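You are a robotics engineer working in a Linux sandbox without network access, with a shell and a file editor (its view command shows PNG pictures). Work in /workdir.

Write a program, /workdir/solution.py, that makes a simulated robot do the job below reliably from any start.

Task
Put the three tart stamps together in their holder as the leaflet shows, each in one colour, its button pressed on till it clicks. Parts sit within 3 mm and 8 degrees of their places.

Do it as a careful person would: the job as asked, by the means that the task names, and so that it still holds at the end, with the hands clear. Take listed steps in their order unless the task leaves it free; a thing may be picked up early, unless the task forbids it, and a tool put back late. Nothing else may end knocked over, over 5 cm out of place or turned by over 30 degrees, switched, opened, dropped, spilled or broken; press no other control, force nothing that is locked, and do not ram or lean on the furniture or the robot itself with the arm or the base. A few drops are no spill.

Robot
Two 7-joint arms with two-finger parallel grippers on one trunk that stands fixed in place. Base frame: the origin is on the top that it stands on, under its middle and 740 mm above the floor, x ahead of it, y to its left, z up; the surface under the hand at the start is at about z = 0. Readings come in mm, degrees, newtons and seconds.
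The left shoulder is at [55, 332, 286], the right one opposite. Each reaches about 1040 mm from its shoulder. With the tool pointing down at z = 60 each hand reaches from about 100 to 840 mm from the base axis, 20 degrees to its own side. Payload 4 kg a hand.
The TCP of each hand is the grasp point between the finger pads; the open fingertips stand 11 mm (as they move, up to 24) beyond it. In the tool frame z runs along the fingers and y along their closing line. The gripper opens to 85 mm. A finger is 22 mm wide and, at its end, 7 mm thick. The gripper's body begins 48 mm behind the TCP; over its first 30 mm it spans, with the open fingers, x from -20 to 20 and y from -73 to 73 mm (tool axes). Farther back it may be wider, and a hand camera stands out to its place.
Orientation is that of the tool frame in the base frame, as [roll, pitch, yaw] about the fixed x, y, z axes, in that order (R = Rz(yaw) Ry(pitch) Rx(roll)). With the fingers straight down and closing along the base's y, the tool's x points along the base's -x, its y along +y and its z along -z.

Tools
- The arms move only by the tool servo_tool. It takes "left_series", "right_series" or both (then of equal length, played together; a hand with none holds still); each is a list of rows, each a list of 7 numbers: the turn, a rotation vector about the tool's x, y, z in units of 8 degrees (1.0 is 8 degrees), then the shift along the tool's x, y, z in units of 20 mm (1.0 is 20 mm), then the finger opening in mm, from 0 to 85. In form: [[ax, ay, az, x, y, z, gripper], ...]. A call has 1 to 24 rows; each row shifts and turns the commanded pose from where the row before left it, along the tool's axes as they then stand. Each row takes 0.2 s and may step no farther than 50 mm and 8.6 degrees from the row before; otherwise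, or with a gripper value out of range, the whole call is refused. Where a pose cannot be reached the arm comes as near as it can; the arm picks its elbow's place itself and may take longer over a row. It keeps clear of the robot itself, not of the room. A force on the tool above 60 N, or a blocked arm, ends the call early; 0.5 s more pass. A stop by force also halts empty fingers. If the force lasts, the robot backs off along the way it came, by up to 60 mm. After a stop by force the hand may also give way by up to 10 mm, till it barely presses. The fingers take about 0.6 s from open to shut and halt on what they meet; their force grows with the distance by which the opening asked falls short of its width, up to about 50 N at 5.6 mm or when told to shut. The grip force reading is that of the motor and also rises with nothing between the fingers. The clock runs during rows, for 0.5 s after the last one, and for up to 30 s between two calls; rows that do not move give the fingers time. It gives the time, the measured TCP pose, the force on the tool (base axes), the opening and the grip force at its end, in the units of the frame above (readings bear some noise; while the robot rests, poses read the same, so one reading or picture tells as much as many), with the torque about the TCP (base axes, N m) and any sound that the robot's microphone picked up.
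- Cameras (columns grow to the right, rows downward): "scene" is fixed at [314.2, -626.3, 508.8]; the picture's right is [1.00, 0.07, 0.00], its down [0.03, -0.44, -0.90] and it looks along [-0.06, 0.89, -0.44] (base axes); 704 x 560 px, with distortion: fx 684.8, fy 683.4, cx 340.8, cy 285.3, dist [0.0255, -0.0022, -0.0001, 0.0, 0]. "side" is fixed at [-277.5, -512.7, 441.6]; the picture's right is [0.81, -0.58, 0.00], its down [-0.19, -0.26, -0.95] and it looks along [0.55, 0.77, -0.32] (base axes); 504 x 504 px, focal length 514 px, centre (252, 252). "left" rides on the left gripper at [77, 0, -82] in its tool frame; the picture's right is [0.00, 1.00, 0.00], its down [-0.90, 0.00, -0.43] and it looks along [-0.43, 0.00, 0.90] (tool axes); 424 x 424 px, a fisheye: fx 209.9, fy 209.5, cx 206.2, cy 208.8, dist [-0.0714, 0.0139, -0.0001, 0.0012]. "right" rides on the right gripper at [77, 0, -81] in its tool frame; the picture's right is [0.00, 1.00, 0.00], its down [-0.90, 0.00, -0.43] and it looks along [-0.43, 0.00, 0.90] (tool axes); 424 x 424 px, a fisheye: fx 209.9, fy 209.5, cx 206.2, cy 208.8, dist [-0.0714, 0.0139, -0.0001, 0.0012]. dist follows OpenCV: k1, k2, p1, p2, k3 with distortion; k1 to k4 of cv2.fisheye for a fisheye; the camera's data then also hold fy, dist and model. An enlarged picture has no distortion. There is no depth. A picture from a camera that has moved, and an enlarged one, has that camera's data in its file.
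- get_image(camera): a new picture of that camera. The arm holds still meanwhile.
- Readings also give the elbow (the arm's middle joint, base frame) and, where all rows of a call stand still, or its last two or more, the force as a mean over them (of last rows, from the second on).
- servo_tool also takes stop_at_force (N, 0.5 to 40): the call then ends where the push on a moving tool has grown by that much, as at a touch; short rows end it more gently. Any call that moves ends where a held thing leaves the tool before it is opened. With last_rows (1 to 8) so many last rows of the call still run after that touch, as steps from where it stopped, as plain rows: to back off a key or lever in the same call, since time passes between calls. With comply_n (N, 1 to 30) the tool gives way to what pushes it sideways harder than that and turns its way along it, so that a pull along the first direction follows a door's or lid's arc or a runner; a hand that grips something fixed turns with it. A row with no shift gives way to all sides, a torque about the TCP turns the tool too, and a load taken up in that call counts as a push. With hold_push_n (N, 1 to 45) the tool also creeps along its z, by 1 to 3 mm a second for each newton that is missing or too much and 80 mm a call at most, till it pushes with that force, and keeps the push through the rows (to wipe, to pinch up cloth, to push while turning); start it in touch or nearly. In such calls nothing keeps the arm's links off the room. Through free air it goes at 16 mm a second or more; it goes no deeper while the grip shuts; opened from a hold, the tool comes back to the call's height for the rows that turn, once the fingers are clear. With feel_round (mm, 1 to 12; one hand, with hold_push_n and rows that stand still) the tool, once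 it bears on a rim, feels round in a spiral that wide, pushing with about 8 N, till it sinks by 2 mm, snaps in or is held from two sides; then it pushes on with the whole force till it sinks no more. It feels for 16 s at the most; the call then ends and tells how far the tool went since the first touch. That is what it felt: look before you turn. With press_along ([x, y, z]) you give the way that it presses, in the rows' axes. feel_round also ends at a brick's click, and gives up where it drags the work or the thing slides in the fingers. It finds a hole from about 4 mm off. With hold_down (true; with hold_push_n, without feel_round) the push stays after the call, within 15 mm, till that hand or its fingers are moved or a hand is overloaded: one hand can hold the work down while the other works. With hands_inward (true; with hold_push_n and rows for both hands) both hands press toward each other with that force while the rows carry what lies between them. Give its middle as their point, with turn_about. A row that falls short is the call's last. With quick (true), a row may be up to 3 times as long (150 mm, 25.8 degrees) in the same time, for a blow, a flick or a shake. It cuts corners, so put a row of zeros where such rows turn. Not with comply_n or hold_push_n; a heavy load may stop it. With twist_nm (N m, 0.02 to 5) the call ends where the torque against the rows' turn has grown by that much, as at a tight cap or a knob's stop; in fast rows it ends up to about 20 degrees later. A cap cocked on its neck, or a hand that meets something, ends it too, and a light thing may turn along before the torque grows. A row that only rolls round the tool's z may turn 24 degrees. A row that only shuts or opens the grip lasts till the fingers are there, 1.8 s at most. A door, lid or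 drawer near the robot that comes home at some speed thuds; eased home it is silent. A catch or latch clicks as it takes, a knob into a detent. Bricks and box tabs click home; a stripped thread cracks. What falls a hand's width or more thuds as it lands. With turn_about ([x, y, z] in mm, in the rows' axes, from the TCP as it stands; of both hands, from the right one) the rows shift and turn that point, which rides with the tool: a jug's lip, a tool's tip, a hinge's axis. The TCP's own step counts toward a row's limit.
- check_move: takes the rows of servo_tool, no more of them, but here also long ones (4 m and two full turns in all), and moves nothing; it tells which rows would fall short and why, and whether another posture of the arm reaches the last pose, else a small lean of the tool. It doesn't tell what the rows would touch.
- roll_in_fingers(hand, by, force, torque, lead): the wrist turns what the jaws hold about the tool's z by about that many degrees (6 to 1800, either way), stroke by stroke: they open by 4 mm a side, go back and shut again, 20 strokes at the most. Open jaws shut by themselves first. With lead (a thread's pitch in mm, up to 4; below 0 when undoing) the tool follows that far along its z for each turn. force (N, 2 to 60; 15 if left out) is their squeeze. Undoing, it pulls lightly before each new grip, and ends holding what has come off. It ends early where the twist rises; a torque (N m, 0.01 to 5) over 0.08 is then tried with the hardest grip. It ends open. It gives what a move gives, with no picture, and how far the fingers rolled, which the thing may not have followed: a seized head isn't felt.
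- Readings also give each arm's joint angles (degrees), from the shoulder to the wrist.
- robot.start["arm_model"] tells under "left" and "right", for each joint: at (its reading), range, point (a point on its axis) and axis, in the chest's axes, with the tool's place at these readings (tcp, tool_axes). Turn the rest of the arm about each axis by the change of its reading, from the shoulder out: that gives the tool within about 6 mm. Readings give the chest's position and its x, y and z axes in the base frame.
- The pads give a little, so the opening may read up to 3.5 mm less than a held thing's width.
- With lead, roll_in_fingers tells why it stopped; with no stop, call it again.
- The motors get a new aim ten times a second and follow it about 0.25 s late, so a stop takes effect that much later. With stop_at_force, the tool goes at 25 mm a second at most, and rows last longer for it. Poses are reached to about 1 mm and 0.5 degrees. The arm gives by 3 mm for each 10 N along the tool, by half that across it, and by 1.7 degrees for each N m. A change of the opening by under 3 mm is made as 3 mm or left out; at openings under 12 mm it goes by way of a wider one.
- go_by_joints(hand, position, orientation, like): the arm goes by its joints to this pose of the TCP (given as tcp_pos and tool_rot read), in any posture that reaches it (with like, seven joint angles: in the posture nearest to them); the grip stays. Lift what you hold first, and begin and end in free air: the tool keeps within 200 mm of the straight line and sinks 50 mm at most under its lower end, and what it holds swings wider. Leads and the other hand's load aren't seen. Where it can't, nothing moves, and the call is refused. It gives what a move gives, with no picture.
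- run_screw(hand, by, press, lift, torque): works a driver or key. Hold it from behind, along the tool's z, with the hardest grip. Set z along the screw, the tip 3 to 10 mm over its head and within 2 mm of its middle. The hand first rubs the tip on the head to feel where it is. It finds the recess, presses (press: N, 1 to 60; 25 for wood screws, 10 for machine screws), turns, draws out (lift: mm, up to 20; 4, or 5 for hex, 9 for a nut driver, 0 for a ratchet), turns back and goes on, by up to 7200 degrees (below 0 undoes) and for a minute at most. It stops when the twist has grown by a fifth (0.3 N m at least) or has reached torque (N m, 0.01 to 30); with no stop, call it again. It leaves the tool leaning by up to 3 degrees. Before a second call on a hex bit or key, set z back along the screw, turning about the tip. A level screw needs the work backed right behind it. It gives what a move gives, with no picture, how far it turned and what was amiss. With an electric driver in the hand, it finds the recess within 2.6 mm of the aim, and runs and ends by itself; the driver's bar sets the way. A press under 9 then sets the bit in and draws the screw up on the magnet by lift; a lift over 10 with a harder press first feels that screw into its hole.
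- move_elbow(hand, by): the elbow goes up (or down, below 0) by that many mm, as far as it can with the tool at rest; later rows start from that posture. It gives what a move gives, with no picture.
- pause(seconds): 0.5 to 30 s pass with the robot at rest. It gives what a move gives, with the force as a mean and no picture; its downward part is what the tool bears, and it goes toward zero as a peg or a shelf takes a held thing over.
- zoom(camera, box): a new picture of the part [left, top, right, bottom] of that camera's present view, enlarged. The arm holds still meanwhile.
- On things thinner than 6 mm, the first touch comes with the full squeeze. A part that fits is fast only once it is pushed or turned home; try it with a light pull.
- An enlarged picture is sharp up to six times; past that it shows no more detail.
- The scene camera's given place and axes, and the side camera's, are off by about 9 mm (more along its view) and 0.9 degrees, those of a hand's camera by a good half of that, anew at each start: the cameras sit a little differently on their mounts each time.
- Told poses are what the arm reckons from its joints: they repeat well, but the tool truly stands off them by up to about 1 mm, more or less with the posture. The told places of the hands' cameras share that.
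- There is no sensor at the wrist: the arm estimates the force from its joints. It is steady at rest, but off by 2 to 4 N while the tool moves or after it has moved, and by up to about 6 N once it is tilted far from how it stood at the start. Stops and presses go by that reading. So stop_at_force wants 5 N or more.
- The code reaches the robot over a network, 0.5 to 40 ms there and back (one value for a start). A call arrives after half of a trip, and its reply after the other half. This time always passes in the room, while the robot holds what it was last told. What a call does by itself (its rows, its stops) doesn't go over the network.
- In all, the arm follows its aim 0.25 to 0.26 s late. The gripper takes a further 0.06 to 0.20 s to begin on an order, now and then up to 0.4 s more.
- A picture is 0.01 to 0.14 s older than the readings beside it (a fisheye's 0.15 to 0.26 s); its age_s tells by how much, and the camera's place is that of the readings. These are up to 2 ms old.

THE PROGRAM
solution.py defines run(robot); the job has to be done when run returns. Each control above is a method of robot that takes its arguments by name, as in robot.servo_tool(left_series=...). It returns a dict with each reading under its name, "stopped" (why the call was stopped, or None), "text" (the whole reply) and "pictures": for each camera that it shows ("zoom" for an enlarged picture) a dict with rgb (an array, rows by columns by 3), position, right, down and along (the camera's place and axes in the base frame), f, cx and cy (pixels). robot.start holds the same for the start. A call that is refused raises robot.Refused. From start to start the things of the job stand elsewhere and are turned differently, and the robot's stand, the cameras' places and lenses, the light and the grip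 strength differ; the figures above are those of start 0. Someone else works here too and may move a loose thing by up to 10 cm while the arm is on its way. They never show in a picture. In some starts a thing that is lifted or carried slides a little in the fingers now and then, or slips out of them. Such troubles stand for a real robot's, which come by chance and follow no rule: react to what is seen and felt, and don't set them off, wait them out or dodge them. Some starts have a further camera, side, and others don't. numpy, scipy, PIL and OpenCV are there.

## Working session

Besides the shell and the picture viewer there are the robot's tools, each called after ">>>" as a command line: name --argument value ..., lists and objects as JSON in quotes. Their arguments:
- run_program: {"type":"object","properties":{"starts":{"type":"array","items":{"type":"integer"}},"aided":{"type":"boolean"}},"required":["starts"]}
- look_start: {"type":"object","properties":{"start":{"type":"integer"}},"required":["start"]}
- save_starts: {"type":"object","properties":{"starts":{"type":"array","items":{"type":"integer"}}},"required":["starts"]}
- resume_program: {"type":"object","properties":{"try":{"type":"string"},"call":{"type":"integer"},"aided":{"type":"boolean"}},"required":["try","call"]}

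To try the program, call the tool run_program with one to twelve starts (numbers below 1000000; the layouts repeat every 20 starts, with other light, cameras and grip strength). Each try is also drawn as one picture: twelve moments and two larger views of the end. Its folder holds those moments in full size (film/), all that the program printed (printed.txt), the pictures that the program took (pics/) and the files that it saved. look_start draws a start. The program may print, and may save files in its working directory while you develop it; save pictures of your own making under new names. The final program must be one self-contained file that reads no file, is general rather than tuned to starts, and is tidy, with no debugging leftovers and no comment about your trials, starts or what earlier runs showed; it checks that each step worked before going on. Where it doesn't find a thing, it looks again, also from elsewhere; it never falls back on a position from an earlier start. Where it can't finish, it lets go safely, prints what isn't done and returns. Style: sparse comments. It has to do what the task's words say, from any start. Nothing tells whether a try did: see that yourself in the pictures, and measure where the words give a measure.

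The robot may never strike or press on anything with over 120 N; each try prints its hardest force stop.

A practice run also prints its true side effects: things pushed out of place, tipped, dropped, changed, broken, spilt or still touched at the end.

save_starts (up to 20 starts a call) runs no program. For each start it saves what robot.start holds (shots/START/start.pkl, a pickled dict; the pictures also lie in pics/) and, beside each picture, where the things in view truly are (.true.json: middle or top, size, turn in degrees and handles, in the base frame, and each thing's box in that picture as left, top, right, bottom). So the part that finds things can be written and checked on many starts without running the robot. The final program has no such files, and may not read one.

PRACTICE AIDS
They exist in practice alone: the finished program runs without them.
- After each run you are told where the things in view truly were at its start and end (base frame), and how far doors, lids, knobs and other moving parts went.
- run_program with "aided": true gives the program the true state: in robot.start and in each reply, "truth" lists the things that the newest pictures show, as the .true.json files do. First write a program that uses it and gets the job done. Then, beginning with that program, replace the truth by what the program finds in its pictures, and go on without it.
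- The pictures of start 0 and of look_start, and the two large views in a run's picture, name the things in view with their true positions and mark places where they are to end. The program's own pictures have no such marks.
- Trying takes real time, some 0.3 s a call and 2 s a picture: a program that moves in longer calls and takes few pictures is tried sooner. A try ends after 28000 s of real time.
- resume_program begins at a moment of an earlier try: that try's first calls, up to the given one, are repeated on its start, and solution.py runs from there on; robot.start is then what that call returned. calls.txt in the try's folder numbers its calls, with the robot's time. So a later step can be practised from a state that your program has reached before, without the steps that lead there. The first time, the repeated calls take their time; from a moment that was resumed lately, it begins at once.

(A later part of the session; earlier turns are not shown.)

```bash
cd /workdir && cat src/b_vision.py
```

```text
class Eye:
    """The hand camera: its place on the tool, and what is learnt of its error and colour cast."""

    def __init__(self, picture, tool_pose):
        self.lens = picture
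        self.mount = inverse(tool_pose) @ self.place(picture)
        self.error = np.eye(4)
        self.gains = np.ones(3)

    @staticmethod
    def place(picture):
        axes = np.c_[picture['right'], picture['down'], picture['along']]
        return frame(picture['position'], Rotation.from_matrix(axes).as_matrix())

    def box(self, tool_pose, points):
        seen = apply(inverse(tool_pose @ self.mount @ self.error), points)
        off_axis = np.hypot(seen[:, 0], seen[:, 1]) + 1e-9
        angle = np.arctan2(off_axis, seen[:, 2])
        angle = angle * np.polyval([*self.lens['dist'][::-1], 1], angle ** 2)
        pixels = seen[:, :2] * (angle / off_axis)[:, None] * self.lens['f'] + (self.lens['cx'], self.lens['cy'])
        size, half = len(self.lens['rgb']), np.maximum(np.ptp(pixels, axis=0) / 2, 30)
        centre = np.clip((pixels.max(0) + pixels.min(0)) / 2, 15, size - 15)
        return np.clip([*centre - half, *centre + half], 0, size).astype(int).tolist()

    def balance(self, shots):
        """Scales the colours so that the table's wood has its usual one."""
        grid = np.mgrid[100:420:6, -100:380:6, 0:1].reshape(3, -1).T
        colours = np.vstack([shot.sample(shot.rgb, grid)[shot.sees(grid)] for shot in shots]) + 1.
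        self.gains = np.array([1.22, 1, .73]) / np.median(colours / colours[:, 1:2], 0)


class Shot:
    """An enlarged picture of the hand camera."""

    def __init__(self, picture, eye, opening):
        self.picture, self.rgb, self.eye, self.opening = picture, picture['rgb'], eye, opening
        self.focal, self.centre = picture['f'], np.array([picture['cx'], picture['cy']])
        self.told = eye.place(picture)
        self.tool = self.told @ inverse(eye.mount)
        self.size = np.array(self.rgb.shape[1::-1])

    def again(self):
        """The same shot, read anew with what the eye has learnt since."""
        return Shot(self.picture, self.eye, self.opening)

    def coarse(self, step):
        picture = {**self.picture, 'rgb': self.rgb[::step, ::step]}
        return Shot({**picture, **{key: picture[key] / step for key in ('f', 'cx', 'cy')}}, self.eye, self.opening)

    @property
    def camera(self):
        return self.told @ self.eye.error

    def pixels(self, seen):
        return seen[..., :2] / np.maximum(seen[..., 2:], 1) * self.focal + self.centre

    def project(self, points):
        return self.pixels(apply(inverse(self.camera), points))

    def scale(self, point):
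        return self.focal / apply(inverse(self.camera), point)[2]

    def ray(self, pixels):
        rays = np.insert((pixels - self.centre) / self.focal, 2, 1, axis=-1) @ self.camera[:3, :3].T
        return rays / np.linalg.norm(rays, axis=-1, keepdims=True)

    def on_level(self, pixels, height):
        rays = self.ray(pixels)
        return self.camera[:3, 3] + rays * (height - self.camera[2, 3]) / np.minimum(rays[..., 2:], -.05)

    def inside(self, pixels, margin=0):
        return ((pixels >= margin) & (pixels <= self.size - 1 - margin)).all(-1)

    def lookup(self, image, pixels):
        at = np.clip(np.round(pixels), 0, self.size - 1).astype(int)
        return image[at[..., 1], at[..., 0]]

    def sample(self, image, points):
        return self.lookup(image, self.project(points))

    def sees(self, points):
        pixels = self.project(points)
        return self.inside(pixels) & ~self.lookup(self.hand, pixels)

    def silhouette(self, solids, grow=0):
        mask = np.zeros(self.rgb.shape[:2], np.uint8)
        for solid in solids:
            hull = cv2.convexHull(np.round(np.clip(self.project(solid), -2e4, 2e4) * 8).astype(np.int32))
            cv2.fillConvexPoly(mask, hull, 1, shift=3)
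        return grown(mask, grow)

    @cached_property
    def hand(self):
        boxes = hand_boxes(self.opening)[:7]
        return self.silhouette([apply(self.tool, corners(low - 1.5, high + 1.5)) for low, high in boxes])

    @cached_property
    def smooth(self):
        return cv2.GaussianBlur(self.rgb.astype(np.float32), (0, 0), .8) * self.eye.gains

    @cached_property
    def saturation(self):
        return np.ptp(self.smooth, axis=2) / (self.smooth.max(2) + 1)

    @cached_property
    def tones(self):
        """The picture with its colours stressed, for finding edges."""
        image = np.sqrt(cv2.GaussianBlur(self.rgb.astype(np.float32), (0, 0), 1.1) + 8)
        grey = image.mean(2, keepdims=True)
        return grey + 2.5 * (image - grey)

    @cached_property
    def masks(self):
        red, green, blue = self.smooth.transpose(2, 0, 1)
        hue = np.degrees(np.arctan2(3 ** .5 * (green - blue), 2 * red - green - blue))
        value, chroma, saturation = self.smooth.max(2), np.ptp(self.smooth, axis=2), self.saturation
        masks = {
            'yellow': (hue > 40.5) & (hue < 66) & (saturation > .4) & (value > 35),
            'green': (hue > 78) & (hue < 165) & (saturation > .2) & (value > 20),
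            'orange': (hue > 5) & (hue < 26.5) & ((saturation > .58) | (chroma > 98)) & (value > 35),
            'wood': (hue > 26.5) & (hue < 42) & (saturation > .26) & (saturation < .6) & (value > 35),
            'white': (saturation < .2) & (value > .8 * np.median(value)),
        }
        coloured = masks['yellow'] | masks['green'] | masks['orange']
        glare = (hue > 24) & (hue < 44) & (saturation > .16) & (value > 1.15 * np.median(value))
        masks['wood'] = (masks['wood'] | glare) & ~coloured
        grey = min(.27, .68 * np.median(saturation[masks['wood']])) if masks['wood'].any() else .27
        masks['steel'] = ((saturation < grey) | (value < 35)) & ~coloured
        return masks


def grown(mask, by):
    disc = cv2.getStructuringElement(cv2.MORPH_ELLIPSE, (2 * int(round(abs(by))) + 1,) * 2)
    return (cv2.dilate if by > 0 else cv2.erode)(mask.astype(np.uint8), disc) > 0


def filled_in(mask):
    rims = cv2.findContours(mask.astype(np.uint8), cv2.RETR_EXTERNAL, cv2.CHAIN_APPROX_SIMPLE)[0]
    return cv2.fillPoly(np.zeros(mask.shape, np.uint8), rims, 1) > 0


def hull_of(mask):
    hull = np.zeros(mask.shape, np.uint8)
    if mask.any():
        cv2.fillConvexPoly(hull, cv2.convexHull(cv2.findNonZero(mask.astype(np.uint8))), 1)
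    return hull > 0


def centroid(mask):
    moments = cv2.moments(mask.astype(np.uint8), True)
    return np.array([moments['m10'], moments['m01']]) / max(moments['m00'], 1)


def overlap(first, second):
    return (first & second).sum() / max((first | second).sum(), 1)


def distance_field(mask):
    mask = mask.astype(np.uint8)
    return np.where(mask, .5 - cv2.distanceTransform(mask, cv2.DIST_L2, 0),
                    cv2.distanceTransform(1 - mask, cv2.DIST_L2, 0) - .5)


def beyond(spots, pixels):
    """How far each spot lies outside the hull of pixels."""
    hull = cv2.convexHull(pixels.reshape(-1, 2).astype(np.float32))[:, 0]
    sides = np.roll(hull, -1, 0) - hull
    normals = sides[:, ::-1] * (1, -1) / (np.linalg.norm(sides, axis=1)[:, None] + 1e-9)
    return ((spots[:, None] - hull) * normals).sum(2).max(1)


def outline(shot, solids, pose, hidden):
    """Points of the solids that lie on their visible outline, with the solids at pose before the camera."""
    flat = [shot.pixels(apply(pose, solid)).astype(np.float32) for solid in solids]
    hulls = [cv2.convexHull(pixels, returnPoints=False).ravel() for pixels in flat]
    found = []
    for solid, pixels, hull in zip(solids, flat, hulls):
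        loop = np.r_[hull, hull[0]]
        along = np.r_[0, np.cumsum(np.linalg.norm(np.diff(pixels[loop], axis=0), axis=1))]
        at = np.arange(0, along[-1], max(2, along[-1] / 150))
        points = np.stack([np.interp(at, along, column) for column in solid[loop].T], 1)
        spots = shot.pixels(apply(pose, points))
        keep = shot.inside(spots, 2) & ~shot.lookup(hidden, spots)
        for other in flat:
            if other is not pixels:
                keep &= beyond(spots, other) > 1
        found.append(points[keep])
    return np.vstack(found)


def fit(solids, place, spread, views, reach=8):
    """Fits the solids' outline to masks. place(x, shot) gives their pose before the camera, spread the
    likely size of each x, and a view is (shot, mask, hidden). Gives x and the share of outline that agrees."""
    fields = [distance_field(mask) for _, mask, _ in views]
    spread = np.r_[spread, .4]
    x = np.zeros(len(spread))

    def misses(x, outlines):
        return np.concatenate([
            map_coordinates(field, shot.pixels(apply(place(x[:-1], shot), points)).T[::-1], order=1, mode='nearest')
            for (shot, _, _), field, points in zip(views, fields, outlines)]) - x[-1]

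    for scale in np.geomspace(reach, 1.5, 7):
        outlines = [outline(shot, solids, place(x[:-1], shot), hidden) for shot, _, hidden in views]
        if sum(map(len, outlines)) < 12:
            return x[:-1], 0.
        for _ in range(2):
            miss = misses(x, outlines)
            slopes = np.stack([(misses(x + step, outlines) - miss) / .05 for step in np.eye(len(x)) * .05], 1)
            weighted = slopes.T / (1 + (miss / scale) ** 2) ** 2 / (2 * scale ** 2)
            x = x - np.linalg.solve(weighted @ slopes + np.diag(spread ** -2.), weighted @ miss + x / spread ** 2)
    shot = views[0][0]
    allowed = max(1.3, .5 * shot.focal / place(x[:-1], shot)[2, 3])
    return x[:-1], float(np.mean(np.abs(misses(x, outlines)) < allowed))


def creases(shot, bodies, pose, hidden):
    """Points on the visible edges of the bodies, and the way that the edge runs at each."""
    eye, found = inverse(pose)[:3, 3], []
    for body in bodies:
        after = np.roll(body, -1, 1)
        facing = (np.cross(after[:-1] - body[:-1], body[1:] - body[:-1]) * (eye - body[:-1])).sum(2) > 0
        faces = np.r_[body[:1, :, 2] > eye[2], facing, body[-1:, :, 2] < eye[2]]
        level, beside = faces[:-1] | faces[1:], np.roll(facing, 1, 1)
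        upright = facing | beside if body.shape[1] < 9 else facing ^ beside
        starts, ends = np.r_[body[level], body[:-1][upright]], np.r_[after[level], body[1:][upright]]
        lengths = np.linalg.norm(shot.pixels(apply(pose, ends)) - shot.pixels(apply(pose, starts)), axis=1)
        counts = 1 + np.minimum(lengths, 600).astype(int) // 4
        shares = np.concatenate([(np.arange(count) + .5) / count for count in counts])
        ways = np.repeat(ends - starts, counts, 0)
        points = np.repeat(starts, counts, 0) + shares[:, None] * ways
        spots = shot.pixels(apply(pose, points))
        keep = shot.inside(spots, 3) & ~shot.lookup(hidden, spots)
        for other in bodies:
            low, high = other[[0, -1], 0, 2]
            if other is not body and (eye[2] > low if low > body[0, 0, 2] else eye[2] < high):
                keep &= beyond(spots, shot.pixels(apply(pose, other))) > -.5
        found.append(np.c_[points, ways / np.linalg.norm(ways, axis=1)[:, None]][keep])
    return np.hsplit(np.vstack(found), 2)


def edges_across(shot, spots, normals, reach):
    """Where the picture has edges along each normal, and how distinct they are."""
    offsets = np.arange(-reach - 5, reach + 6)
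    lines = (spots[:, None] + offsets[:, None] * normals[:, None]).astype(np.float32)
    colours = cv2.remap(shot.tones, lines, None, cv2.INTER_LINEAR, borderMode=cv2.BORDER_REPLICATE)
    change = np.linalg.norm(colours[:, 2:] - colours[:, :-2], axis=2)
    before, here, after = change[:, :-2], change[:, 1:-1], change[:, 2:]
    peak = (here > before) & (here >= after)
    places = offsets[2:-2] + peak * .5 * (before - after) / np.minimum(before - 2 * here + after, -1e-6)
    return places, peak * here ** 2 / (here ** 2 + .8 ** 2)


def polish(bodies, place, spread, shot, hidden, reach, x=None):
    """Fits the bodies' edges to the picture's, as fit does with masks; the first two x are searched through."""
    spread = np.array(spread, float)
    x = np.zeros(len(spread)) if x is None else x
    for reach in (int(reach), 3):
        points, ways = creases(shot, bodies, place(x, shot), hidden)
        if len(points) < 20:
            return x, 0.
        spots = shot.pixels(apply(place(x, shot), points))
        normals = (shot.pixels(apply(place(x, shot), points + .1 * ways)) - spots)[:, ::-1] * (1, -1)
        normals /= np.linalg.norm(normals, axis=1)[:, None] + 1e-9
        slopes = np.stack([((shot.pixels(apply(place(x + step, shot), points)) - spots) * normals).sum(1) / .05
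                           for step in np.eye(len(x)) * .05], 1)
        places, strength = edges_across(shot, spots, normals, reach)
        trials = np.mgrid[-reach:reach + 1:1.5, -reach:reach + 1:1.5].reshape(2, -1).T / np.abs(slopes[:, :2]).max(0)
        columns = np.clip(np.round(trials @ slopes[:, :2].T).astype(int) + reach + 3, 0, 2 * reach + 6)
        widened = cv2.GaussianBlur(strength, (7, 1), 1.5)
        move = np.zeros(len(x))
        move[:2] = trials[widened[np.arange(len(points)), columns].sum(1).argmax()]
        for width in (2.5, 2, 1.5, 1, 1, 1.5):
            weights = strength * np.exp(-((places - (slopes @ move)[:, None]) / width) ** 2 / 2)
            targets = (weights * places).sum(1) / (weights.sum(1) + 1e-9)
            weighted = slopes.T * weights.max(1) / (3 * width ** 2)
            move = np.linalg.solve(weighted @ slopes + np.diag(spread ** -2), weighted @ targets - x / spread ** 2)
        x = x + move
    return x, float(weights.max(1).mean())


def find_holder(shots):
    """Matches the three white frames against the shots, laid flat at the frames' height."""
    pitch, start = 2, np.array([0, -200])
    grid = np.mgrid[start[0]:600:pitch, start[1]:500:pitch, 16:17].transpose(1, 2, 3, 0)[:, :, 0]
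    seen = np.array([shot.sees(grid) for shot in shots])
    white = np.array([shot.sample(shot.masks['white'], grid) for shot in shots])
    plan = ((white & seen).sum(0) / np.maximum(seen.sum(0), 1)).astype(np.float32)
    best = (0, None)
    for yaw in range(-180, 180, 4):
        pattern = np.zeros((121, 121), np.float32)
        for colour, y in STATIONS.items():
            loop = (ring(SIDES[colour], 22.3, 0) + [0, y, 0]) @ rot('z', yaw).T
            cv2.polylines(pattern, [np.round((loop[:, 1::-1] / pitch + 60) * 8).astype(np.int32)], True, 1, 3, shift=3)
        near = grown(pattern > 0, 5) & (pattern == 0)
        pattern = pattern / pattern.sum() - (near / near.sum()).astype(np.float32)
        _, score, _, (column, row) = cv2.minMaxLoc(cv2.filter2D(plan, -1, pattern, borderType=cv2.BORDER_CONSTANT))
        if score > best[0]:
            best = (score, frame(grid[row, column] * (1, 1, 0), rot('z', yaw)))
    return best[1] if best[0] > .35 else None


def slid(part, x):
    """The part's pose after a slide and a turn on its support."""
    return about(part.middle, nudge((x[0], x[1], 0), (0, 0, x[2]))) @ part.pose


def find_ring(shot, spring, reach):
    """The upright spring near its place, known by its grey top ring."""
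    offsets = np.mgrid[-reach:reach:.4, -reach:reach:.4, 0:1].reshape(3, -1).T
    inner, outer = (shot.sample(shot.saturation, offsets[:, None] + apply(spring.pose, ring(0, radius, spring.height)))
                    for radius in (5.7, 7.3))
    scores = (np.clip((outer - inner) / .12, -1, 1) * (inner < .25) + .3 * (outer - inner)).mean(1)
    return spring.at(frame(offsets[scores.argmax()]) @ spring.pose, min(scores.max(), 1))


def springiness(shot, spring):
    """How plainly the shot shows the stripes of the spring's coils, or its top ring."""
    facing = spring.pose @ frame(turn=rot('z', azimuth(inverse(spring.pose) @ shot.camera[:, 3])))
    lines = shot.sample(shot.smooth, apply(facing, np.mgrid[6:7, -2:2.1:.5, 2:19.5:.25].transpose(1, 2, 3, 0)[0])).mean(2)
    power = (np.abs(np.fft.rfft((lines - lines.mean(1, keepdims=True)) * np.hanning(lines.shape[1]), 256)) ** 2).sum(0)
    stripes = power[np.abs(np.fft.rfftfreq(256, .25) - .41) < .11].sum() / (power.sum() + 1e-9)
    return max(stripes, find_ring(shot, spring, 4).score - .5) if spring.tilt < 20 else stripes


def roughly(part, shot, mask, hidden):
    x, _ = fit(part.solids, lambda x, shot: inverse(shot.camera) @ slid(part, x), (4, 4, 10), [(shot, mask, hidden)],
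               3 * shot.scale(part.middle) + 2)
    return part.at(slid(part, x))


def measured(part, shot, hidden=False):
    """The part where a close shot shows it, near its place; its score is 0 if it is not there."""
    hidden, mask, scale = shot.hand | hidden, shot.masks[part.colour], shot.scale(part.middle)
    if part.kind == 'spring' and part.tilt > 10:
        drawn = shot.silhouette(part.placed) & ~hidden
        return part.at(part.pose, float((mask & drawn).sum() > .12 * drawn.sum()))
    if part.kind == 'spring':
        part = find_ring(shot, part, 10)
        there, starts, reach = part.score > .55, [part], 1
    else:
        starts, reach = [part, roughly(part, shot, mask, hidden)], 3.5
        drawn = shot.silhouette(starts[-1].placed) & ~hidden
        there = min(2.5 * (mask & drawn).sum(), (hull_of(mask & drawn) & drawn).sum()) > .65 * drawn.sum()
    found = []
    for start in starts:
        x, score = polish(part.bodies, lambda x, shot: inverse(shot.camera) @ slid(start, x), (3, 3, 3), shot, hidden,
                          reach * scale)
        found.append(part.at(slid(start, x), score * there))
    return max(found, key=lambda part: part.score)


def tilted(part, shot):
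    """The part, leaning on its foot in whichever way fits the shot best."""
    def pose(x):
        return about(part.pose[:3, 3], nudge((x[0], x[1], .3 * np.hypot(x[3], x[4])), (x[3], x[4], x[2]))) @ part.pose

    starts = [np.zeros(5)] + [np.r_[0, 0, 0, 6 * rot('z', way)[:2, 0]] for way in range(0, 360, 15)]
    fits = [polish(part.bodies, lambda x, shot: inverse(shot.camera) @ pose(x), (3, 3, 5, 6, 6), shot, shot.hand, 8, x)
            for x in starts]
    x, score = max(fits, key=lambda found: found[1] - .004 * np.hypot(*found[0][3:]))
    return part.at(pose(x), score)


def in_fingers(held, shot, search):
    """The held part, in the tool frame, moved between the pads until it fits the shot."""
    down = -shot.tool[2, :3]
    across = np.cross((0, 1, 0), down)

    def pose(x):
        slide = nudge(x[0] * down + (0, x[1], 0) + x[2] * across, (0, x[3], 0))
        return about(held.grip_point, slide) @ held.pose @ nudge((0, 0, 0), (0, 0, x[4]))

    def place(x, shot):
        return inverse(shot.camera) @ shot.tool @ pose(x)

    spread, starts = (8, .7, .7, 5, 8), [np.zeros(5)]
    if search:
        turns = [(pitch, 0) for pitch in (-7, 0, 7)]
        if held.kind == 'plunger' and held.sides:
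            turns += [(0, yaw) for yaw in (-18, -12, -6, 6, 12, 18)]
        starts += [np.array([drop, 0., 0, *turn]) for drop in range(-3, 16, 2) for turn in turns]
    fits = [polish(held.bodies, place, spread, shot, shot.hand, 10, x) for x in starts]
    x, score = max(fits, key=lambda found: found[1] - .04 * (found is not fits[0]))
    return held.at(pose(x), score)


def blobs(shot, colour, known=False, ground=False):
    """Patches of a colour, as big as a part, that lie whole in the shot with mostly wood or ground round them."""
    mask, steel = shot.masks[colour] & ~np.asarray(known), colour == 'steel'
    if steel:
        mask = grown(grown(mask & ~shot.hand, 2), -2)
    count, labels, stats, centres = cv2.connectedComponentsWithStats(mask.astype(np.uint8))
    for label in range(1, count):
        scale = shot.scale(shot.on_level(centres[label], 12))
        if 50 < stats[label, cv2.CC_STAT_AREA] / scale ** 2 < (600 if steel else 4500):
            blob = labels == label
            around = grown(blob, 6 * scale) & ~grown(blob, 3 * scale)
            whole = shot.inside(np.argwhere(blob)[:, ::-1], 1).all() and shot.hand[grown(blob, 1)].mean() <= .08 * (not steel)
            thick = steel or grown(filled_in(blob), -4 * scale).any()
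            if whole and thick and (shot.masks['wood'] | ground)[around].mean() > .4:
                yield blob, around


def find_parts(shot):
    """Parts that stand upright on the wood."""
    found = []
    for colour in SIDES:
        for blob, around in blobs(shot, colour):
            inside, wood = shot.rgb[blob, 0], np.median(shot.rgb[around, 0])
            if colour != 'steel' or np.percentile(inside, 20) < .8 * wood and np.median(inside) < 1.05 * wood:
                found.append(best_match(shot, blob, colour))
    return [part for part in found if part.score > (.65 if part.kind == 'spring' else .75)]


def best_match(shot, blob, colour):
    filled = hull_of(blob) if colour == 'steel' else filled_in(blob)
    spot, matches = shot.on_level(centroid(filled), 12), []
    for kind in ('spring',) if colour == 'steel' else ('plunger', 'shell', 'button'):
        guesses = []
        sides = Part(kind, colour, None).sides
        for yaw in np.arange(0, 360 / sides, 15) if sides else (0,):
            part = Part(kind, colour, frame(spot * (1, 1, 0), rot('z', yaw)))
            part.pose = frame(spot - shot.on_level(centroid(shot.silhouette(part.placed)), 12)) @ part.pose
            guesses.append((overlap(shot.silhouette(part.placed), filled), part))
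        score, part = max(guesses, key=lambda guess: guess[0])
        if score > .5:
            part = roughly(part, shot, filled, shot.hand)
        part.score = overlap(shot.silhouette(part.placed), filled)
        if kind == 'spring' and shot.scale(part.middle) > 1.8:
            part = find_ring(shot, part, 10)
        if kind == 'button':
            part.score -= 3 * (filled & ~blob).sum() / filled.sum()
        matches.append(part)
    return max(matches, key=lambda part: part.score)


def triangulate(views, masks):
    across = [np.eye(3) - np.outer(ray, ray) for ray in (view[0].ray(centroid(mask)) for view, mask in zip(views, masks))]
    return np.linalg.lstsq(sum(across), sum(each @ view[0].camera[:3, 3] for each, view in zip(across, views)))[0]


def stray_view(shot, colour, spot, known, others):
    """(shot, mask, hidden) of the unknown thing of that colour at spot; known masks the rest of that colour."""
    scale, hidden = shot.scale(spot), shot.hand | known
    mask = grown(grown(shot.masks[colour] & ~hidden, -.3 * scale), .3 * scale)
    if colour == 'steel':
        mask &= shot.silhouette([disc(spot, 22, spot[2] + np.array([-15, 12]))])
    _, labels = cv2.connectedComponents(grown(mask, (2.5 if colour == 'steel' else 1) * scale).astype(np.uint8))
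    near = labels[mask & shot.silhouette([disc(spot, 20, spot[2] + np.array([-15, 25]))])]
    mask &= labels == (np.bincount(near).argmax() if len(near) else -1)
    mask = hull_of(mask) if colour == 'steel' else filled_in(grown(grown(mask, 1.5 * scale), -1.5 * scale))
    nearer = [solid for solid in others if shot.scale(solid.max(0)) > scale]
    return shot, mask, hidden | shot.silhouette(nearer) & ~mask


def locate(part, views):
    """The part in whatever pose fits several close views of it best."""
    small = [(shot.coarse(4), mask[::4, ::4], hidden[::4, ::4]) for shot, mask, hidden in views]
    spot = triangulate(small, [mask for _, mask, _ in small])

    def drawn(part, views):
        return [shot.silhouette(part.placed) & ~hidden for shot, _, hidden in views]

    def rated(part, views):
        fits = [overlap(image, mask & ~hidden) for image, (_, mask, hidden) in zip(drawn(part, views), views)]
        return part.at(part.pose, np.mean(fits) - .02 * max(0, -2 - part.points[:, 2].min()))

    guesses = []
    for tilt in range(0, 91 if part.kind == 'spring' else 181, 15):
        ways = np.linspace(0, 360, max(1, round(20 * np.sin(np.radians(tilt)))), endpoint=False)
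        for way, roll in product(ways, range(0, 360 // (part.sides or 360), 30 if tilt % 180 else 15)):
            guess = part.at(frame(spot, rot('ZYZ', (way, tilt, roll))) @ frame((0, 0, -part.height / 2)))
            guesses.append(rated(part.at(frame(spot - triangulate(small, drawn(guess, small))) @ guess.pose), small))
    found = []
    for _ in range(6):
        guess = max(guesses, key=lambda guess: guess.score)
        guesses = [other for other in guesses if other.axis @ guess.axis < .85] or guesses

        def place(x, shot):
            return inverse(shot.camera) @ about(guess.middle, nudge(x[:3], x[3:])) @ guess.pose

        x, _ = fit(part.solids, place, (5, 5, 5, 15, 15, 15), views, 12)
        guess = rated(part.at(views[0][0].camera @ place(x, views[0][0])), views)
        edges = [polish(part.bodies, place, (1, 1, 1, 2, 2, 2), shot, shot.hand, 4)[1] for shot, _, _ in views]
        found.append((guess.score + .5 * np.mean(edges), guess))
    return at_rest(max(found, key=lambda pair: pair[0])[1])


def at_rest(part):
    """The part, set level if it is nearly so, and on the table if it is nearly there."""
    for tilt, slack in {'plunger': ((0, 4),), 'spring': ((0, 15), (90, 22))}.get(part.kind, ((0, 13), (180, 13))):
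        if abs(part.tilt - tilt) < slack:
            turn = rot('z', azimuth(part.axis))[:, 1] * (tilt - part.tilt)
            part = part.at(about(part.middle, nudge((0, 0, 0), turn)) @ part.pose, part.score)
    foot = part.points[:, 2].min()
    return part.at(raised(part.pose, -foot), part.score) if foot < 3.5 else part


def calibrate(eye, holder, shots):
    """Finds the camera's error and the holder's pose together, from several views of its frames."""
    def poses(x):
        return eye.error @ nudge(x[:3], x[3:6]), holder @ nudge((x[6], x[7], 0), (0, 0, x[8]))

    def place(x, shot):
        error, pose = poses(x)
        return inverse(shot.told @ error) @ pose

    views = [(shot, filled_in(shot.masks['white'] & shot.silhouette([apply(holder, BOARD)], 30)), shot.hand)
             for shot in shots]
    x, score = fit(FRAMES, place, (4, 4, 4, .6, .6, .6, 10, 10, 3), views, 30)
    eye.error, holder = poses(x)
    return holder, score


def opening_in(shot, known):
    """The part of the shot through which the table or a known solid shows."""
    mask = grown((shot.masks['wood'] | shot.silhouette(known, 6)) & ~grown(shot.hand, 3), -3)
    _, labels, stats, _ = cv2.connectedComponentsWithStats(mask.astype(np.uint8))
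    return grown(mask & (stats[labels, cv2.CC_STAT_AREA] > 5000), 4)


def seen_through(openings, points):
    projected = [(shot, mask, shot.project(points)) for shot, mask in openings]
    return np.any([shot.inside(pixels) & shot.lookup(mask, pixels) for shot, mask, pixels in projected], axis=0)


def built_over(shot, openings):
    """The part of the shot where the table shows in none of the openings."""
    pixels = np.mgrid[:shot.size[0], :shot.size[1]].T
    return ~seen_through(openings, shot.on_level(pixels, 0))


def find_clutter(openings):
    """Points on whatever stands on the table and is not seen through in any of the openings."""
    grid = np.mgrid[-180:780:5, -420:680:5].transpose(1, 2, 0)
    solid, points = np.ones(grid.shape[:2], bool), []
    for level in np.r_[2:62:8, 70:430:20]:
        solid[solid] = ~seen_through(openings, np.c_[grid[solid], np.full(solid.sum(), level)])
        skin = solid & ~grown(solid, -1)
        points.append(np.c_[grid[skin], np.full(skin.sum(), level + 4)])
    return np.vstack(points)
```

```bash
cd /workdir && sed -n 305,500p src/d_job.py; cat dev/tail.py; cat dev/sum.py
```

```text
        return part

    def search(self, wanted, shots, near):
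        """Looks for the part in the shots: standing where something always stood, or else as a newcomer."""
        found = [part for shot in shots for part in find_parts(shot)
                 if str(part) == str(wanted) and part.score > .8 and not seen_through(self.openings, part.middle)]
        if found:
            self.note(found)
            self.map_clutter(shots, found)
            return True
        ground = [apply(self.holder, BOARD)] + [solid for part in self.parts() for solid in part.placed]
        spots = [self.spot_at(shot, centroid(blob)) for shot in shots
                 for blob, _ in blobs(shot, wanted.colour, self.accounted(shot, wanted.colour, 4), shot.silhouette(ground))]
        spots, tried = np.array([spot for spot in spots if seen_through(self.openings, spot)]), []

        def doubt(spot):
            return (np.linalg.norm(spots - spot, axis=1) < 12).sum() < 2, np.linalg.norm(spot - near)

        for spot in sorted(spots, key=doubt):
            if len(tried) < 10 and all(np.linalg.norm(spot - other) > 25 for other in tried):
                tried.append(spot)
                part = self.examine(wanted, spot)
                if part is not None:
                    self.note([part])
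                    return True
        return False

    def search_near(self, part):
        near = part.middle * (1, 1, 0)
        return self.visit(self.overhead(near, 150)) and self.search(part, [self.arm.shoot(disc(near, 170, (0,)))], near)

    def search_table(self, part):
        return self.search(part, self.look_round(sum(SURVEYS, ())), part.middle)

    # Moving about

    def boxes(self):
        return laden(self.held, self.arm.width) if self.held else hand_boxes(self.arm.opening)

    def ways(self, start, goal, boxes):
        """Ways from over start to over goal that pass above the parts and keep clear of tall things."""
        tall = self.clutter[self.clutter[:, 2] > SAFE_HEIGHT - 20]
        ends = aloft(start, boxes), aloft(goal, boxes)
        hub = [aloft(frame(apply(self.holder, (0, 0, 150)), end[:3, :3]), boxes) for end in ends]
        needed = min(12, *(clearance(end, boxes, tall) - 1 for end in ends))
        for between in ([], hub[:1], hub[1:], hub):
            way = [ends[0], *between, ends[1]]
            if all(clearance(pose, boxes, tall) >= needed for pose in path(way, 20, 10)):
                yield way

    def route(self, goal):
        for way in self.ways(self.arm.aim, goal, self.boxes()):
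            if self.arm.reaches([*way, goal]):
                return [*way, goal]
        return None

    def travel(self, goal):
        if not self.visit([goal]):
            raise Trouble('there is no free way for the hand')

    def carry(self, goal):
        """Takes the held part to goal, low over the table."""
        route = self.route(goal)
        if not route:
            raise Trouble(f'there is no free way for the {self.held}')
        way = skimming(route[:-1], self.boxes(), self.cloud())
        if not self.arm.reaches([*way[::1 + len(way) // 16], goal]):
            way = route[:-1]
        self.arm.move(way[0], step=10)
        self.arm.move(*way[1:], goal, step=20, rest=2)

    def go_high(self, pose):
        arm = self.arm
        if self.holder is not None and arm.aim[2, 3] < 280:
            self.travel(tool(apply(self.holder, (0, 0, 300)), heading_of(pose), 10))
        way = [raised(arm.aim, max(0, 300 - arm.aim[2, 3])), pose]
        if not arm.reaches(way):
            return False
        arm.move(*way, rest=3)
        return True

    def unwind(self):
        """Brings a contorted arm back to its usual posture, high over the table."""
        arm = self.arm
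        if not arm.contorted:
            return
        for inward, lean in product((1, .5, 0), (lean_of(arm.aim), 0, 30)):
            top = tool((*arm.aim[:2, 3], HUB[2, 3]), heading_of(arm.aim), lean)
            way = [raised(arm.aim, 20), top, frame(inward * (HUB - top)[:3, 3]) @ top]
            if arm.reaches(way):
                arm.move(*way)
                if arm.swing(HUB):
                    return

    # Planning

    def cost(self, pose, width, cloud):
        """How awkward it is to open or shut the fingers at pose."""
        strain = self.arm.strain(pose) + self.arm.strain(raised(pose, 90)) / 2
        boxes = hand_boxes(min(width + 13, 85))
        if strain == np.inf or lowest(pose, boxes[6:]) < 8:
            return np.inf
        gap = clearance(pose, boxes, cloud)
        return strain + 150 / (gap - 1.5) if gap > 2 else np.inf

    def plan(self, part, placings, seat=None, rough=False):
        """The best way to take the part and put it in one of the poses that placings(held, grasp, width) gives."""
        arm, cloud, known, options = self.arm, self.cloud(without=part), {}, []
        cloud = cloud[cloud[:, 2] > np.linalg.norm(cloud[:, None, :2] - [part.middle[:2], self.holder[:2, 3]],
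                                                   axis=2).min(1) - 400]
        twins = [part]
        if part.kind == 'spring' and part.tilt > 15:
            twins.append(part.at(part.pose @ nudge((0, 0, part.height), (180, 0, 0))))
        ways = [(awkward + self.cost(grasp, width, cloud), twin, grasp, width)
                for twin in twins for awkward, grasp, width in grasps(twin, rough)]
        for cost, twin, grasp, width in sorted(ways, key=lambda way: way[0])[:100 if rough else None]:
            if cost == np.inf:
                break
            cost += 15 * sum(similar(grasp, earlier) for earlier in self.tried)
            for awkward, place in placings(twin.at(inverse(grasp) @ twin.pose), grasp, width):
                key = round(heading_of(place) / 8), round(lean_of(place) / 3), *np.round(place[:3, 3] / (25, 25, 4))
                if key not in known:
                    known[key] = self.cost(place, width, cloud)
                turn = abs(heading_of(place) - heading_of(grasp))
                options.append((cost + awkward + known[key] + turn / 30, Plan(twin, grasp, width, place)))
        refused = []
        for cost, plan in sorted(options, key=lambda option: option[0]):
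            if cost == np.inf or len(refused) > 60:
                break
            if not any(similar(pose, end) for pose in refused for end in (plan.grasp, plan.place)):
                fault = self.fault(plan, seat, cloud)
                if fault is None:
                    part.pose = plan.part.pose
                    self.tried.append(plan.grasp)
                    return plan._replace(part=part)
                refused.append(fault)
        return None

    def fault(self, plan, seat, cloud):
        """The end of the plan that the arm cannot get to, if any."""
        arm, (part, grasp, width, place) = self.arm, plan
        empty, full = hand_boxes(min(width + 14, 85)), laden(part.at(inverse(grasp) @ part.pose), width)
        ends = [(grasp, viewpoint(grasp, part.middle, empty)),
                (place, aloft(place, empty) if seat is None else viewpoint(place, seat[:3, 3], empty))]
        for end, view in ends:
            way = next(self.ways(arm.aim, view, empty), None)
            shaft = [view, *path([end, aloft(end, empty)], 15, 10)]
            if way is None or min(clearance(pose, empty, cloud) for pose in shaft) < 2 \
                    or not arm.reaches([*way, aloft(end, empty), end]):
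                return end
        fetch, bring = next(self.ways(arm.aim, grasp, empty), None), next(self.ways(grasp, place, full), None)
        return None if fetch and bring and arm.reaches([*fetch, grasp, *bring, place]) else place

    def plan_seating(self, part, seat):
        return self.plan(part, lambda held, grasp, width: seatings(held, seat), seat) if part.tilt < 12 else None

    def plan_righting(self, part):
        """A way to stand the part on a free spot, or to lay it where it can be stood up next."""
        cloud, spots = self.cloud(without=part), []
        grid = np.mgrid[160:460:20, -140:340:20].reshape(2, -1).T
        room = KDTree(cloud[cloud[:, 2] < 40, :2]).query(grid)[0]
        for spot in grid[np.argsort(np.linalg.norm(grid - (300, 50), axis=1) / 15 - np.minimum(room, 75))]:
            if len(spots) < 6 and all(np.linalg.norm(spot - other) > 60 for other in [*spots, part.middle[:2]]):
                spots.append(tuple(spot))

        @lru_cache(None)
        def hindrance(spot, way):
            steep = tool((*spot, 27), way, -38), tool((*spot, 25), way + 180, 58)
            return min(200, *(self.cost(pose, KINDS[part.kind].width, cloud) for pose in steep))

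        return self.plan(part, lambda held, grasp, width: set_downs(held, width, rightings(held), spots, hindrance)) \
            or self.plan(part, lambda held, grasp, width: set_downs(held, width, [(0, lean_of(grasp))], spots, hindrance),
                         rough=True)

    # Taking

    def confirm(self, part):
        """The part as it lies now, seen from the present viewpoint."""
        shot = self.arm.shoot(disc(part.middle, 80, (0, 30)))
        found = find_parts(shot) if part.tilt < 12 else []
        near = [other for other in found if str(other) == str(part) and np.linalg.norm(other.middle - part.middle) < 10]
        seen = max((measured(guess, shot) for guess in [part, *near]), key=lambda guess: guess.score)
        if seen.score < .28:
            self.lose(part, 'is not where it was')
        self.loose = [other for other in self.loose if other is not part]
        self.note([other for other in found if other.score > .85 and other not in near])
        self.note([seen])
        return seen

    def take(self, plan):
        arm = self.arm
        arm.opening = min(plan.width + 14, 85)
        self.travel(viewpoint(plan.grasp, plan.part.middle, self.boxes()))
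        seen = self.confirm(plan.part)
        grasp = follow(plan.grasp, plan.part, seen)
        if clearance(grasp, self.boxes(), self.cloud(without=seen)) < .5:


# ---- development tail ----
import pickle, sys, time as _time
np.set_printoptions(precision=2, suppress=True, linewidth=170)
_log = open('log.txt', 'w')
_print = print
def print(*a, **k):
    _print(*a, **k, file=_log); _log.flush()
    if not str(a[0]).startswith(' '): _print(*a, **k)
_count = [0]; _calls = [0]; _truth = {}
def _wrap(cls, name, after):
    old = getattr(cls, name)
    def new(self, *a, **k):
        out = old(self, *a, **k); after(self, out, *a, **k); return out
    setattr(cls, name, new)
class _Robot:
    def __init__(s, r): s._r = r; s.start = r.start; s.Refused = r.Refused; s.last = r.start
    def __getattr__(s, n):
        def call(**k):
            _calls[0] += 1
            out = getattr(s._r, n)(**k); s.last = out
            if n == 'check_move':
                if 'fall short' in out['text']: print('      check:', out['text'][:170].replace('\n', ' '))
            elif n != 'zoom':
                extra = [l for l in out['text'].split('\n') if not l.startswith(('left_', 'right_', 'chest', 'time', 'right joints', 'left joints', 'hardest', 'stops so', 'truth', 'head pan'))]
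                if extra and 'as much as was asked' not in str(extra): print('      !! call', _calls[0], out.get('time'), str(extra)[:260])
                if out['right_elbow'][2] < 380: print('      !! low elbow', out['right_elbow'], out['right_joint angles'])
            job = _JOB[0]
            if job is None or 'right_tcp_pos' not in out: return out
            T = frame(out['right_tcp_pos'], rot('xyz', out['right_tool_rot']))
            for t in out.get('truth') or []:
                if 'stamp' not in t['name'] or 'leaflet' in t['name']: continue
                c = np.array(t['centre']); rel = apply(inverse(T), c)
                if job.held and job.held.kind in t['name'] and np.linalg.norm(rel) < 45 and ('spring' in t['name'] or job.held.colour in t['name']):
                    v = np.r_[rel - job.held.middle, t['tilt'] / 2]
                    if np.abs(v - _truth.get('held', 0)).max() > 3.5 and out['right_width'] < KINDS[job.held.kind].width + 3:
                        print('      ** in hand off by', v[:3].round(1), 'tilt', t['tilt'], 'call', _calls[0], 'tcp', T[:3, 3].round(), 'w', out['right_width']); _truth['held'] = v
                    continue
                old = _truth.setdefault(t['name'], [])
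                v = np.r_[c, t['tilt'] / 2]
                if not any(np.abs(v - o).max() < 2.5 for o in old):
                    kind = t['name'].split()[-1]
                    home = job.holder is not None and t['tilt'] < 3 and any(np.abs(c - Part(kind, 'green', job.seat(kind, k)).middle).max() < 2.5 for k in STATIONS)
                    if len(old) >= (3 if 'spring' in t['name'] else 1) and not home: print('      truth', t['name'], t['centre'], t['yaw'], t['tilt'], 'call', _calls[0], 'tcp', T[:3, 3].round())
                    old.append(v)
            if not job.held: _truth['held'] = 0
            return out
        return call
def _shot(arm, shot, points):
    who = sys._getframe(2).f_code.co_name; who = sys._getframe(3).f_code.co_name if who in ('hold_shot', 'station_shot', 'look_about') else who; job = _JOB[0]
    name = '%03d_%s' % (_count[0], who); _count[0] += 1
    P = lambda p: (p.kind, p.colour, p.pose)
    d = dict(picture=shot.picture, opening=shot.opening, mount=arm.eye.mount, error=arm.eye.error, gains=arm.eye.gains, holder=job.holder, call=_calls[0],
             loose=[P(p) for p in job.loose], stamps={c: [P(p) for p in s] for c, s in job.stamps.items()}, held=job.held and P(job.held), basis=job.basis and P(job.basis), missing=job.missing and P(job.missing), truth=arm.robot.last.get('truth'))
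    if who == 'examine': f = sys._getframe(2).f_locals; d.update(spot=f['spot'], wanted=P(f['wanted']))
    pickle.dump(d, open(name + '.pkl', 'wb'))
_wrap(Arm, 'shoot', _shot)
_JOB = [None]
_wrap(Job, '__init__', lambda job, out, robot: _JOB.__setitem__(0, job))
_wrap(Job, 'get_bearings', lambda job, out: (print('  holder', job.holder[:2, 3], round(azimuth(job.holder[:3, 0]), 2), 'eye', job.arm.eye.error[:3, 3], Rotation.from_matrix(job.arm.eye.error[:3, :3]).as_rotvec(degrees=True)),
      print('  stock', [(str(p), p.pose[:2, 3].round().tolist(), round(float(p.score), 2)) for p in job.loose], len(job.clutter)), len(job.loose) != 12 and print('  !! parts found', len(job.loose))))
_wrap(Job, 'plan', lambda job, out, part, placings, seat=None, rough=False: print(f'  == {part} call {_calls[0]} shot {_count[0]} at', part.middle, 'seat' if seat is not None else 'ROUGH' if rough else 'RIGHT', out and 'heading %.0f -> %.0f lean %.0f -> %.0f z %.0f' % (heading_of(out.grasp), heading_of(out.place), lean_of(out.grasp), lean_of(out.place), out.grasp[2, 3])))
_measured = measured
def measured(part, *a):
    out = _measured(part, *a); who = sys._getframe(1).f_code.co_name
    if who in ('take',): print('   ', who, '%s %.1f %.2f' % (out.pose[:2, 3], azimuth(out.pose[:3, 0]), out.score))
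    return out
_wrap(Arm, 'settle', lambda arm, out, goal, point, **k: print('    settle', apply(arm.pose, point) - apply(goal, point), 'call', _calls[0]))
_wrap(Job, 'confirm', lambda job, out, part: print('    confirm', '%s %.1f %.2f' % (out.middle, azimuth(out.pose[:3, 0]), out.score)))
_wrap(Arm, 'swing', lambda arm, out, goal: print('    swing', out, np.round(arm.reading['right_joint angles']).astype(int).tolist(), 'call', _calls[0]))
_unwind = Job.unwind
def unwind(job):
    if job.arm.contorted: print('    contorted', np.round(job.arm.reading['right_joint angles']).astype(int).tolist())
    _unwind(job)
Job.unwind = unwind
_run = run
def run(robot):
    t = _time.time()
    _run(_Robot(robot))
    print('real s', round(_time.time() - t), 'calls', _calls[0], 'shots', _count[0])
import sys,re,glob
for D in [d for p in sys.argv[1:] for d in sorted(glob.glob('/workdir/runs/'+p))]:
    print('#',D.split('/')[-1]); cur=None; rows=[]
    for l in open(D+'/log.txt'):
        l=l.rstrip(); t=l.strip()
        if t.startswith('=='):
            m=re.match(r'== (\w)\w* (\w\w)\w* call (\d+) shot (\d+) at (\[.*?\]) (.*)',t)
            cur=[f'{m[1]}{m[2]} c{m[3]} s{m[4]} '+re.sub(r'heading | -> |lean ',lambda k:{'heading ':'h',' -> ':'>','lean ':'l'}[k[0]],m[6])]; rows.append(cur)
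        elif cur is None:
            if t.startswith(('!!','check','Not')): rows.append([t[:150]])
        elif t.startswith(('check:','!! low elbow')):
            k='X' if t[0]=='c' else 'E'
            if re.fullmatch(r'[XE]\d+',cur[-1]) and cur[-1][0]==k: cur[-1]=k+str(int(cur[-1][1:])+1)
            else: cur.append(k+'1')
        elif t.startswith('touch'): cur.append('t%.1f'%float(t.split()[2]))
        elif t.startswith('hold'):
            v=t.split(']')[1].split()
            if float(v[0])>1.2 or float(v[2])<.42: cur.append(re.sub(r'\s+',' ',t))
        elif t.startswith(('take','confirm','study','sight','placed')):
            if float(t.split()[-1])<(.27 if t.startswith('study') else .38) or t.startswith(('sight','placed')) and max(abs(float(x)) for x in t.split('[')[1].split(']')[0].split())>2.2: cur.append(re.sub(r'\s+',' ',t))
        elif t.startswith('press'):
            if t.endswith('True'): cur.append('snap %s N'%t.split(']')[1].split()[-1])
        elif t.startswith(('contorted','swing True','settle','stock','real')) or 'heard: snap' in t or 'head pan' in t: pass
        elif 'forced drop' in t or 'heard: thud' in t and 'stopped' not in t: pass
        elif t.startswith('** in hand') and max(abs(float(x)) for x in t.split('[')[1].split(']')[0].split())<3.5: pass
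        elif t.startswith('truth'):
            t=re.sub(r' tcp.*|stamp |\.0','',t)
            if cur[-1].split('[')[0]==t.split('[')[0]: cur[-1]=t
            else: cur.append(t)
        else: cur.append(re.sub(r'\s+',' ',t)[:170])
    quiet=[]
    for r in rows:
        if all(re.match(r't-?\d|snap|All',x) for x in r[1:]) and 1<len(r)<7: quiet.append(r[0].split()[0]+':'+','.join(x.replace('snap ','').replace(' ','') for x in r[1:]))
        else: print('  ',' | '.join(r)[:520])
    print('   ok',' '.join(quiet))
```

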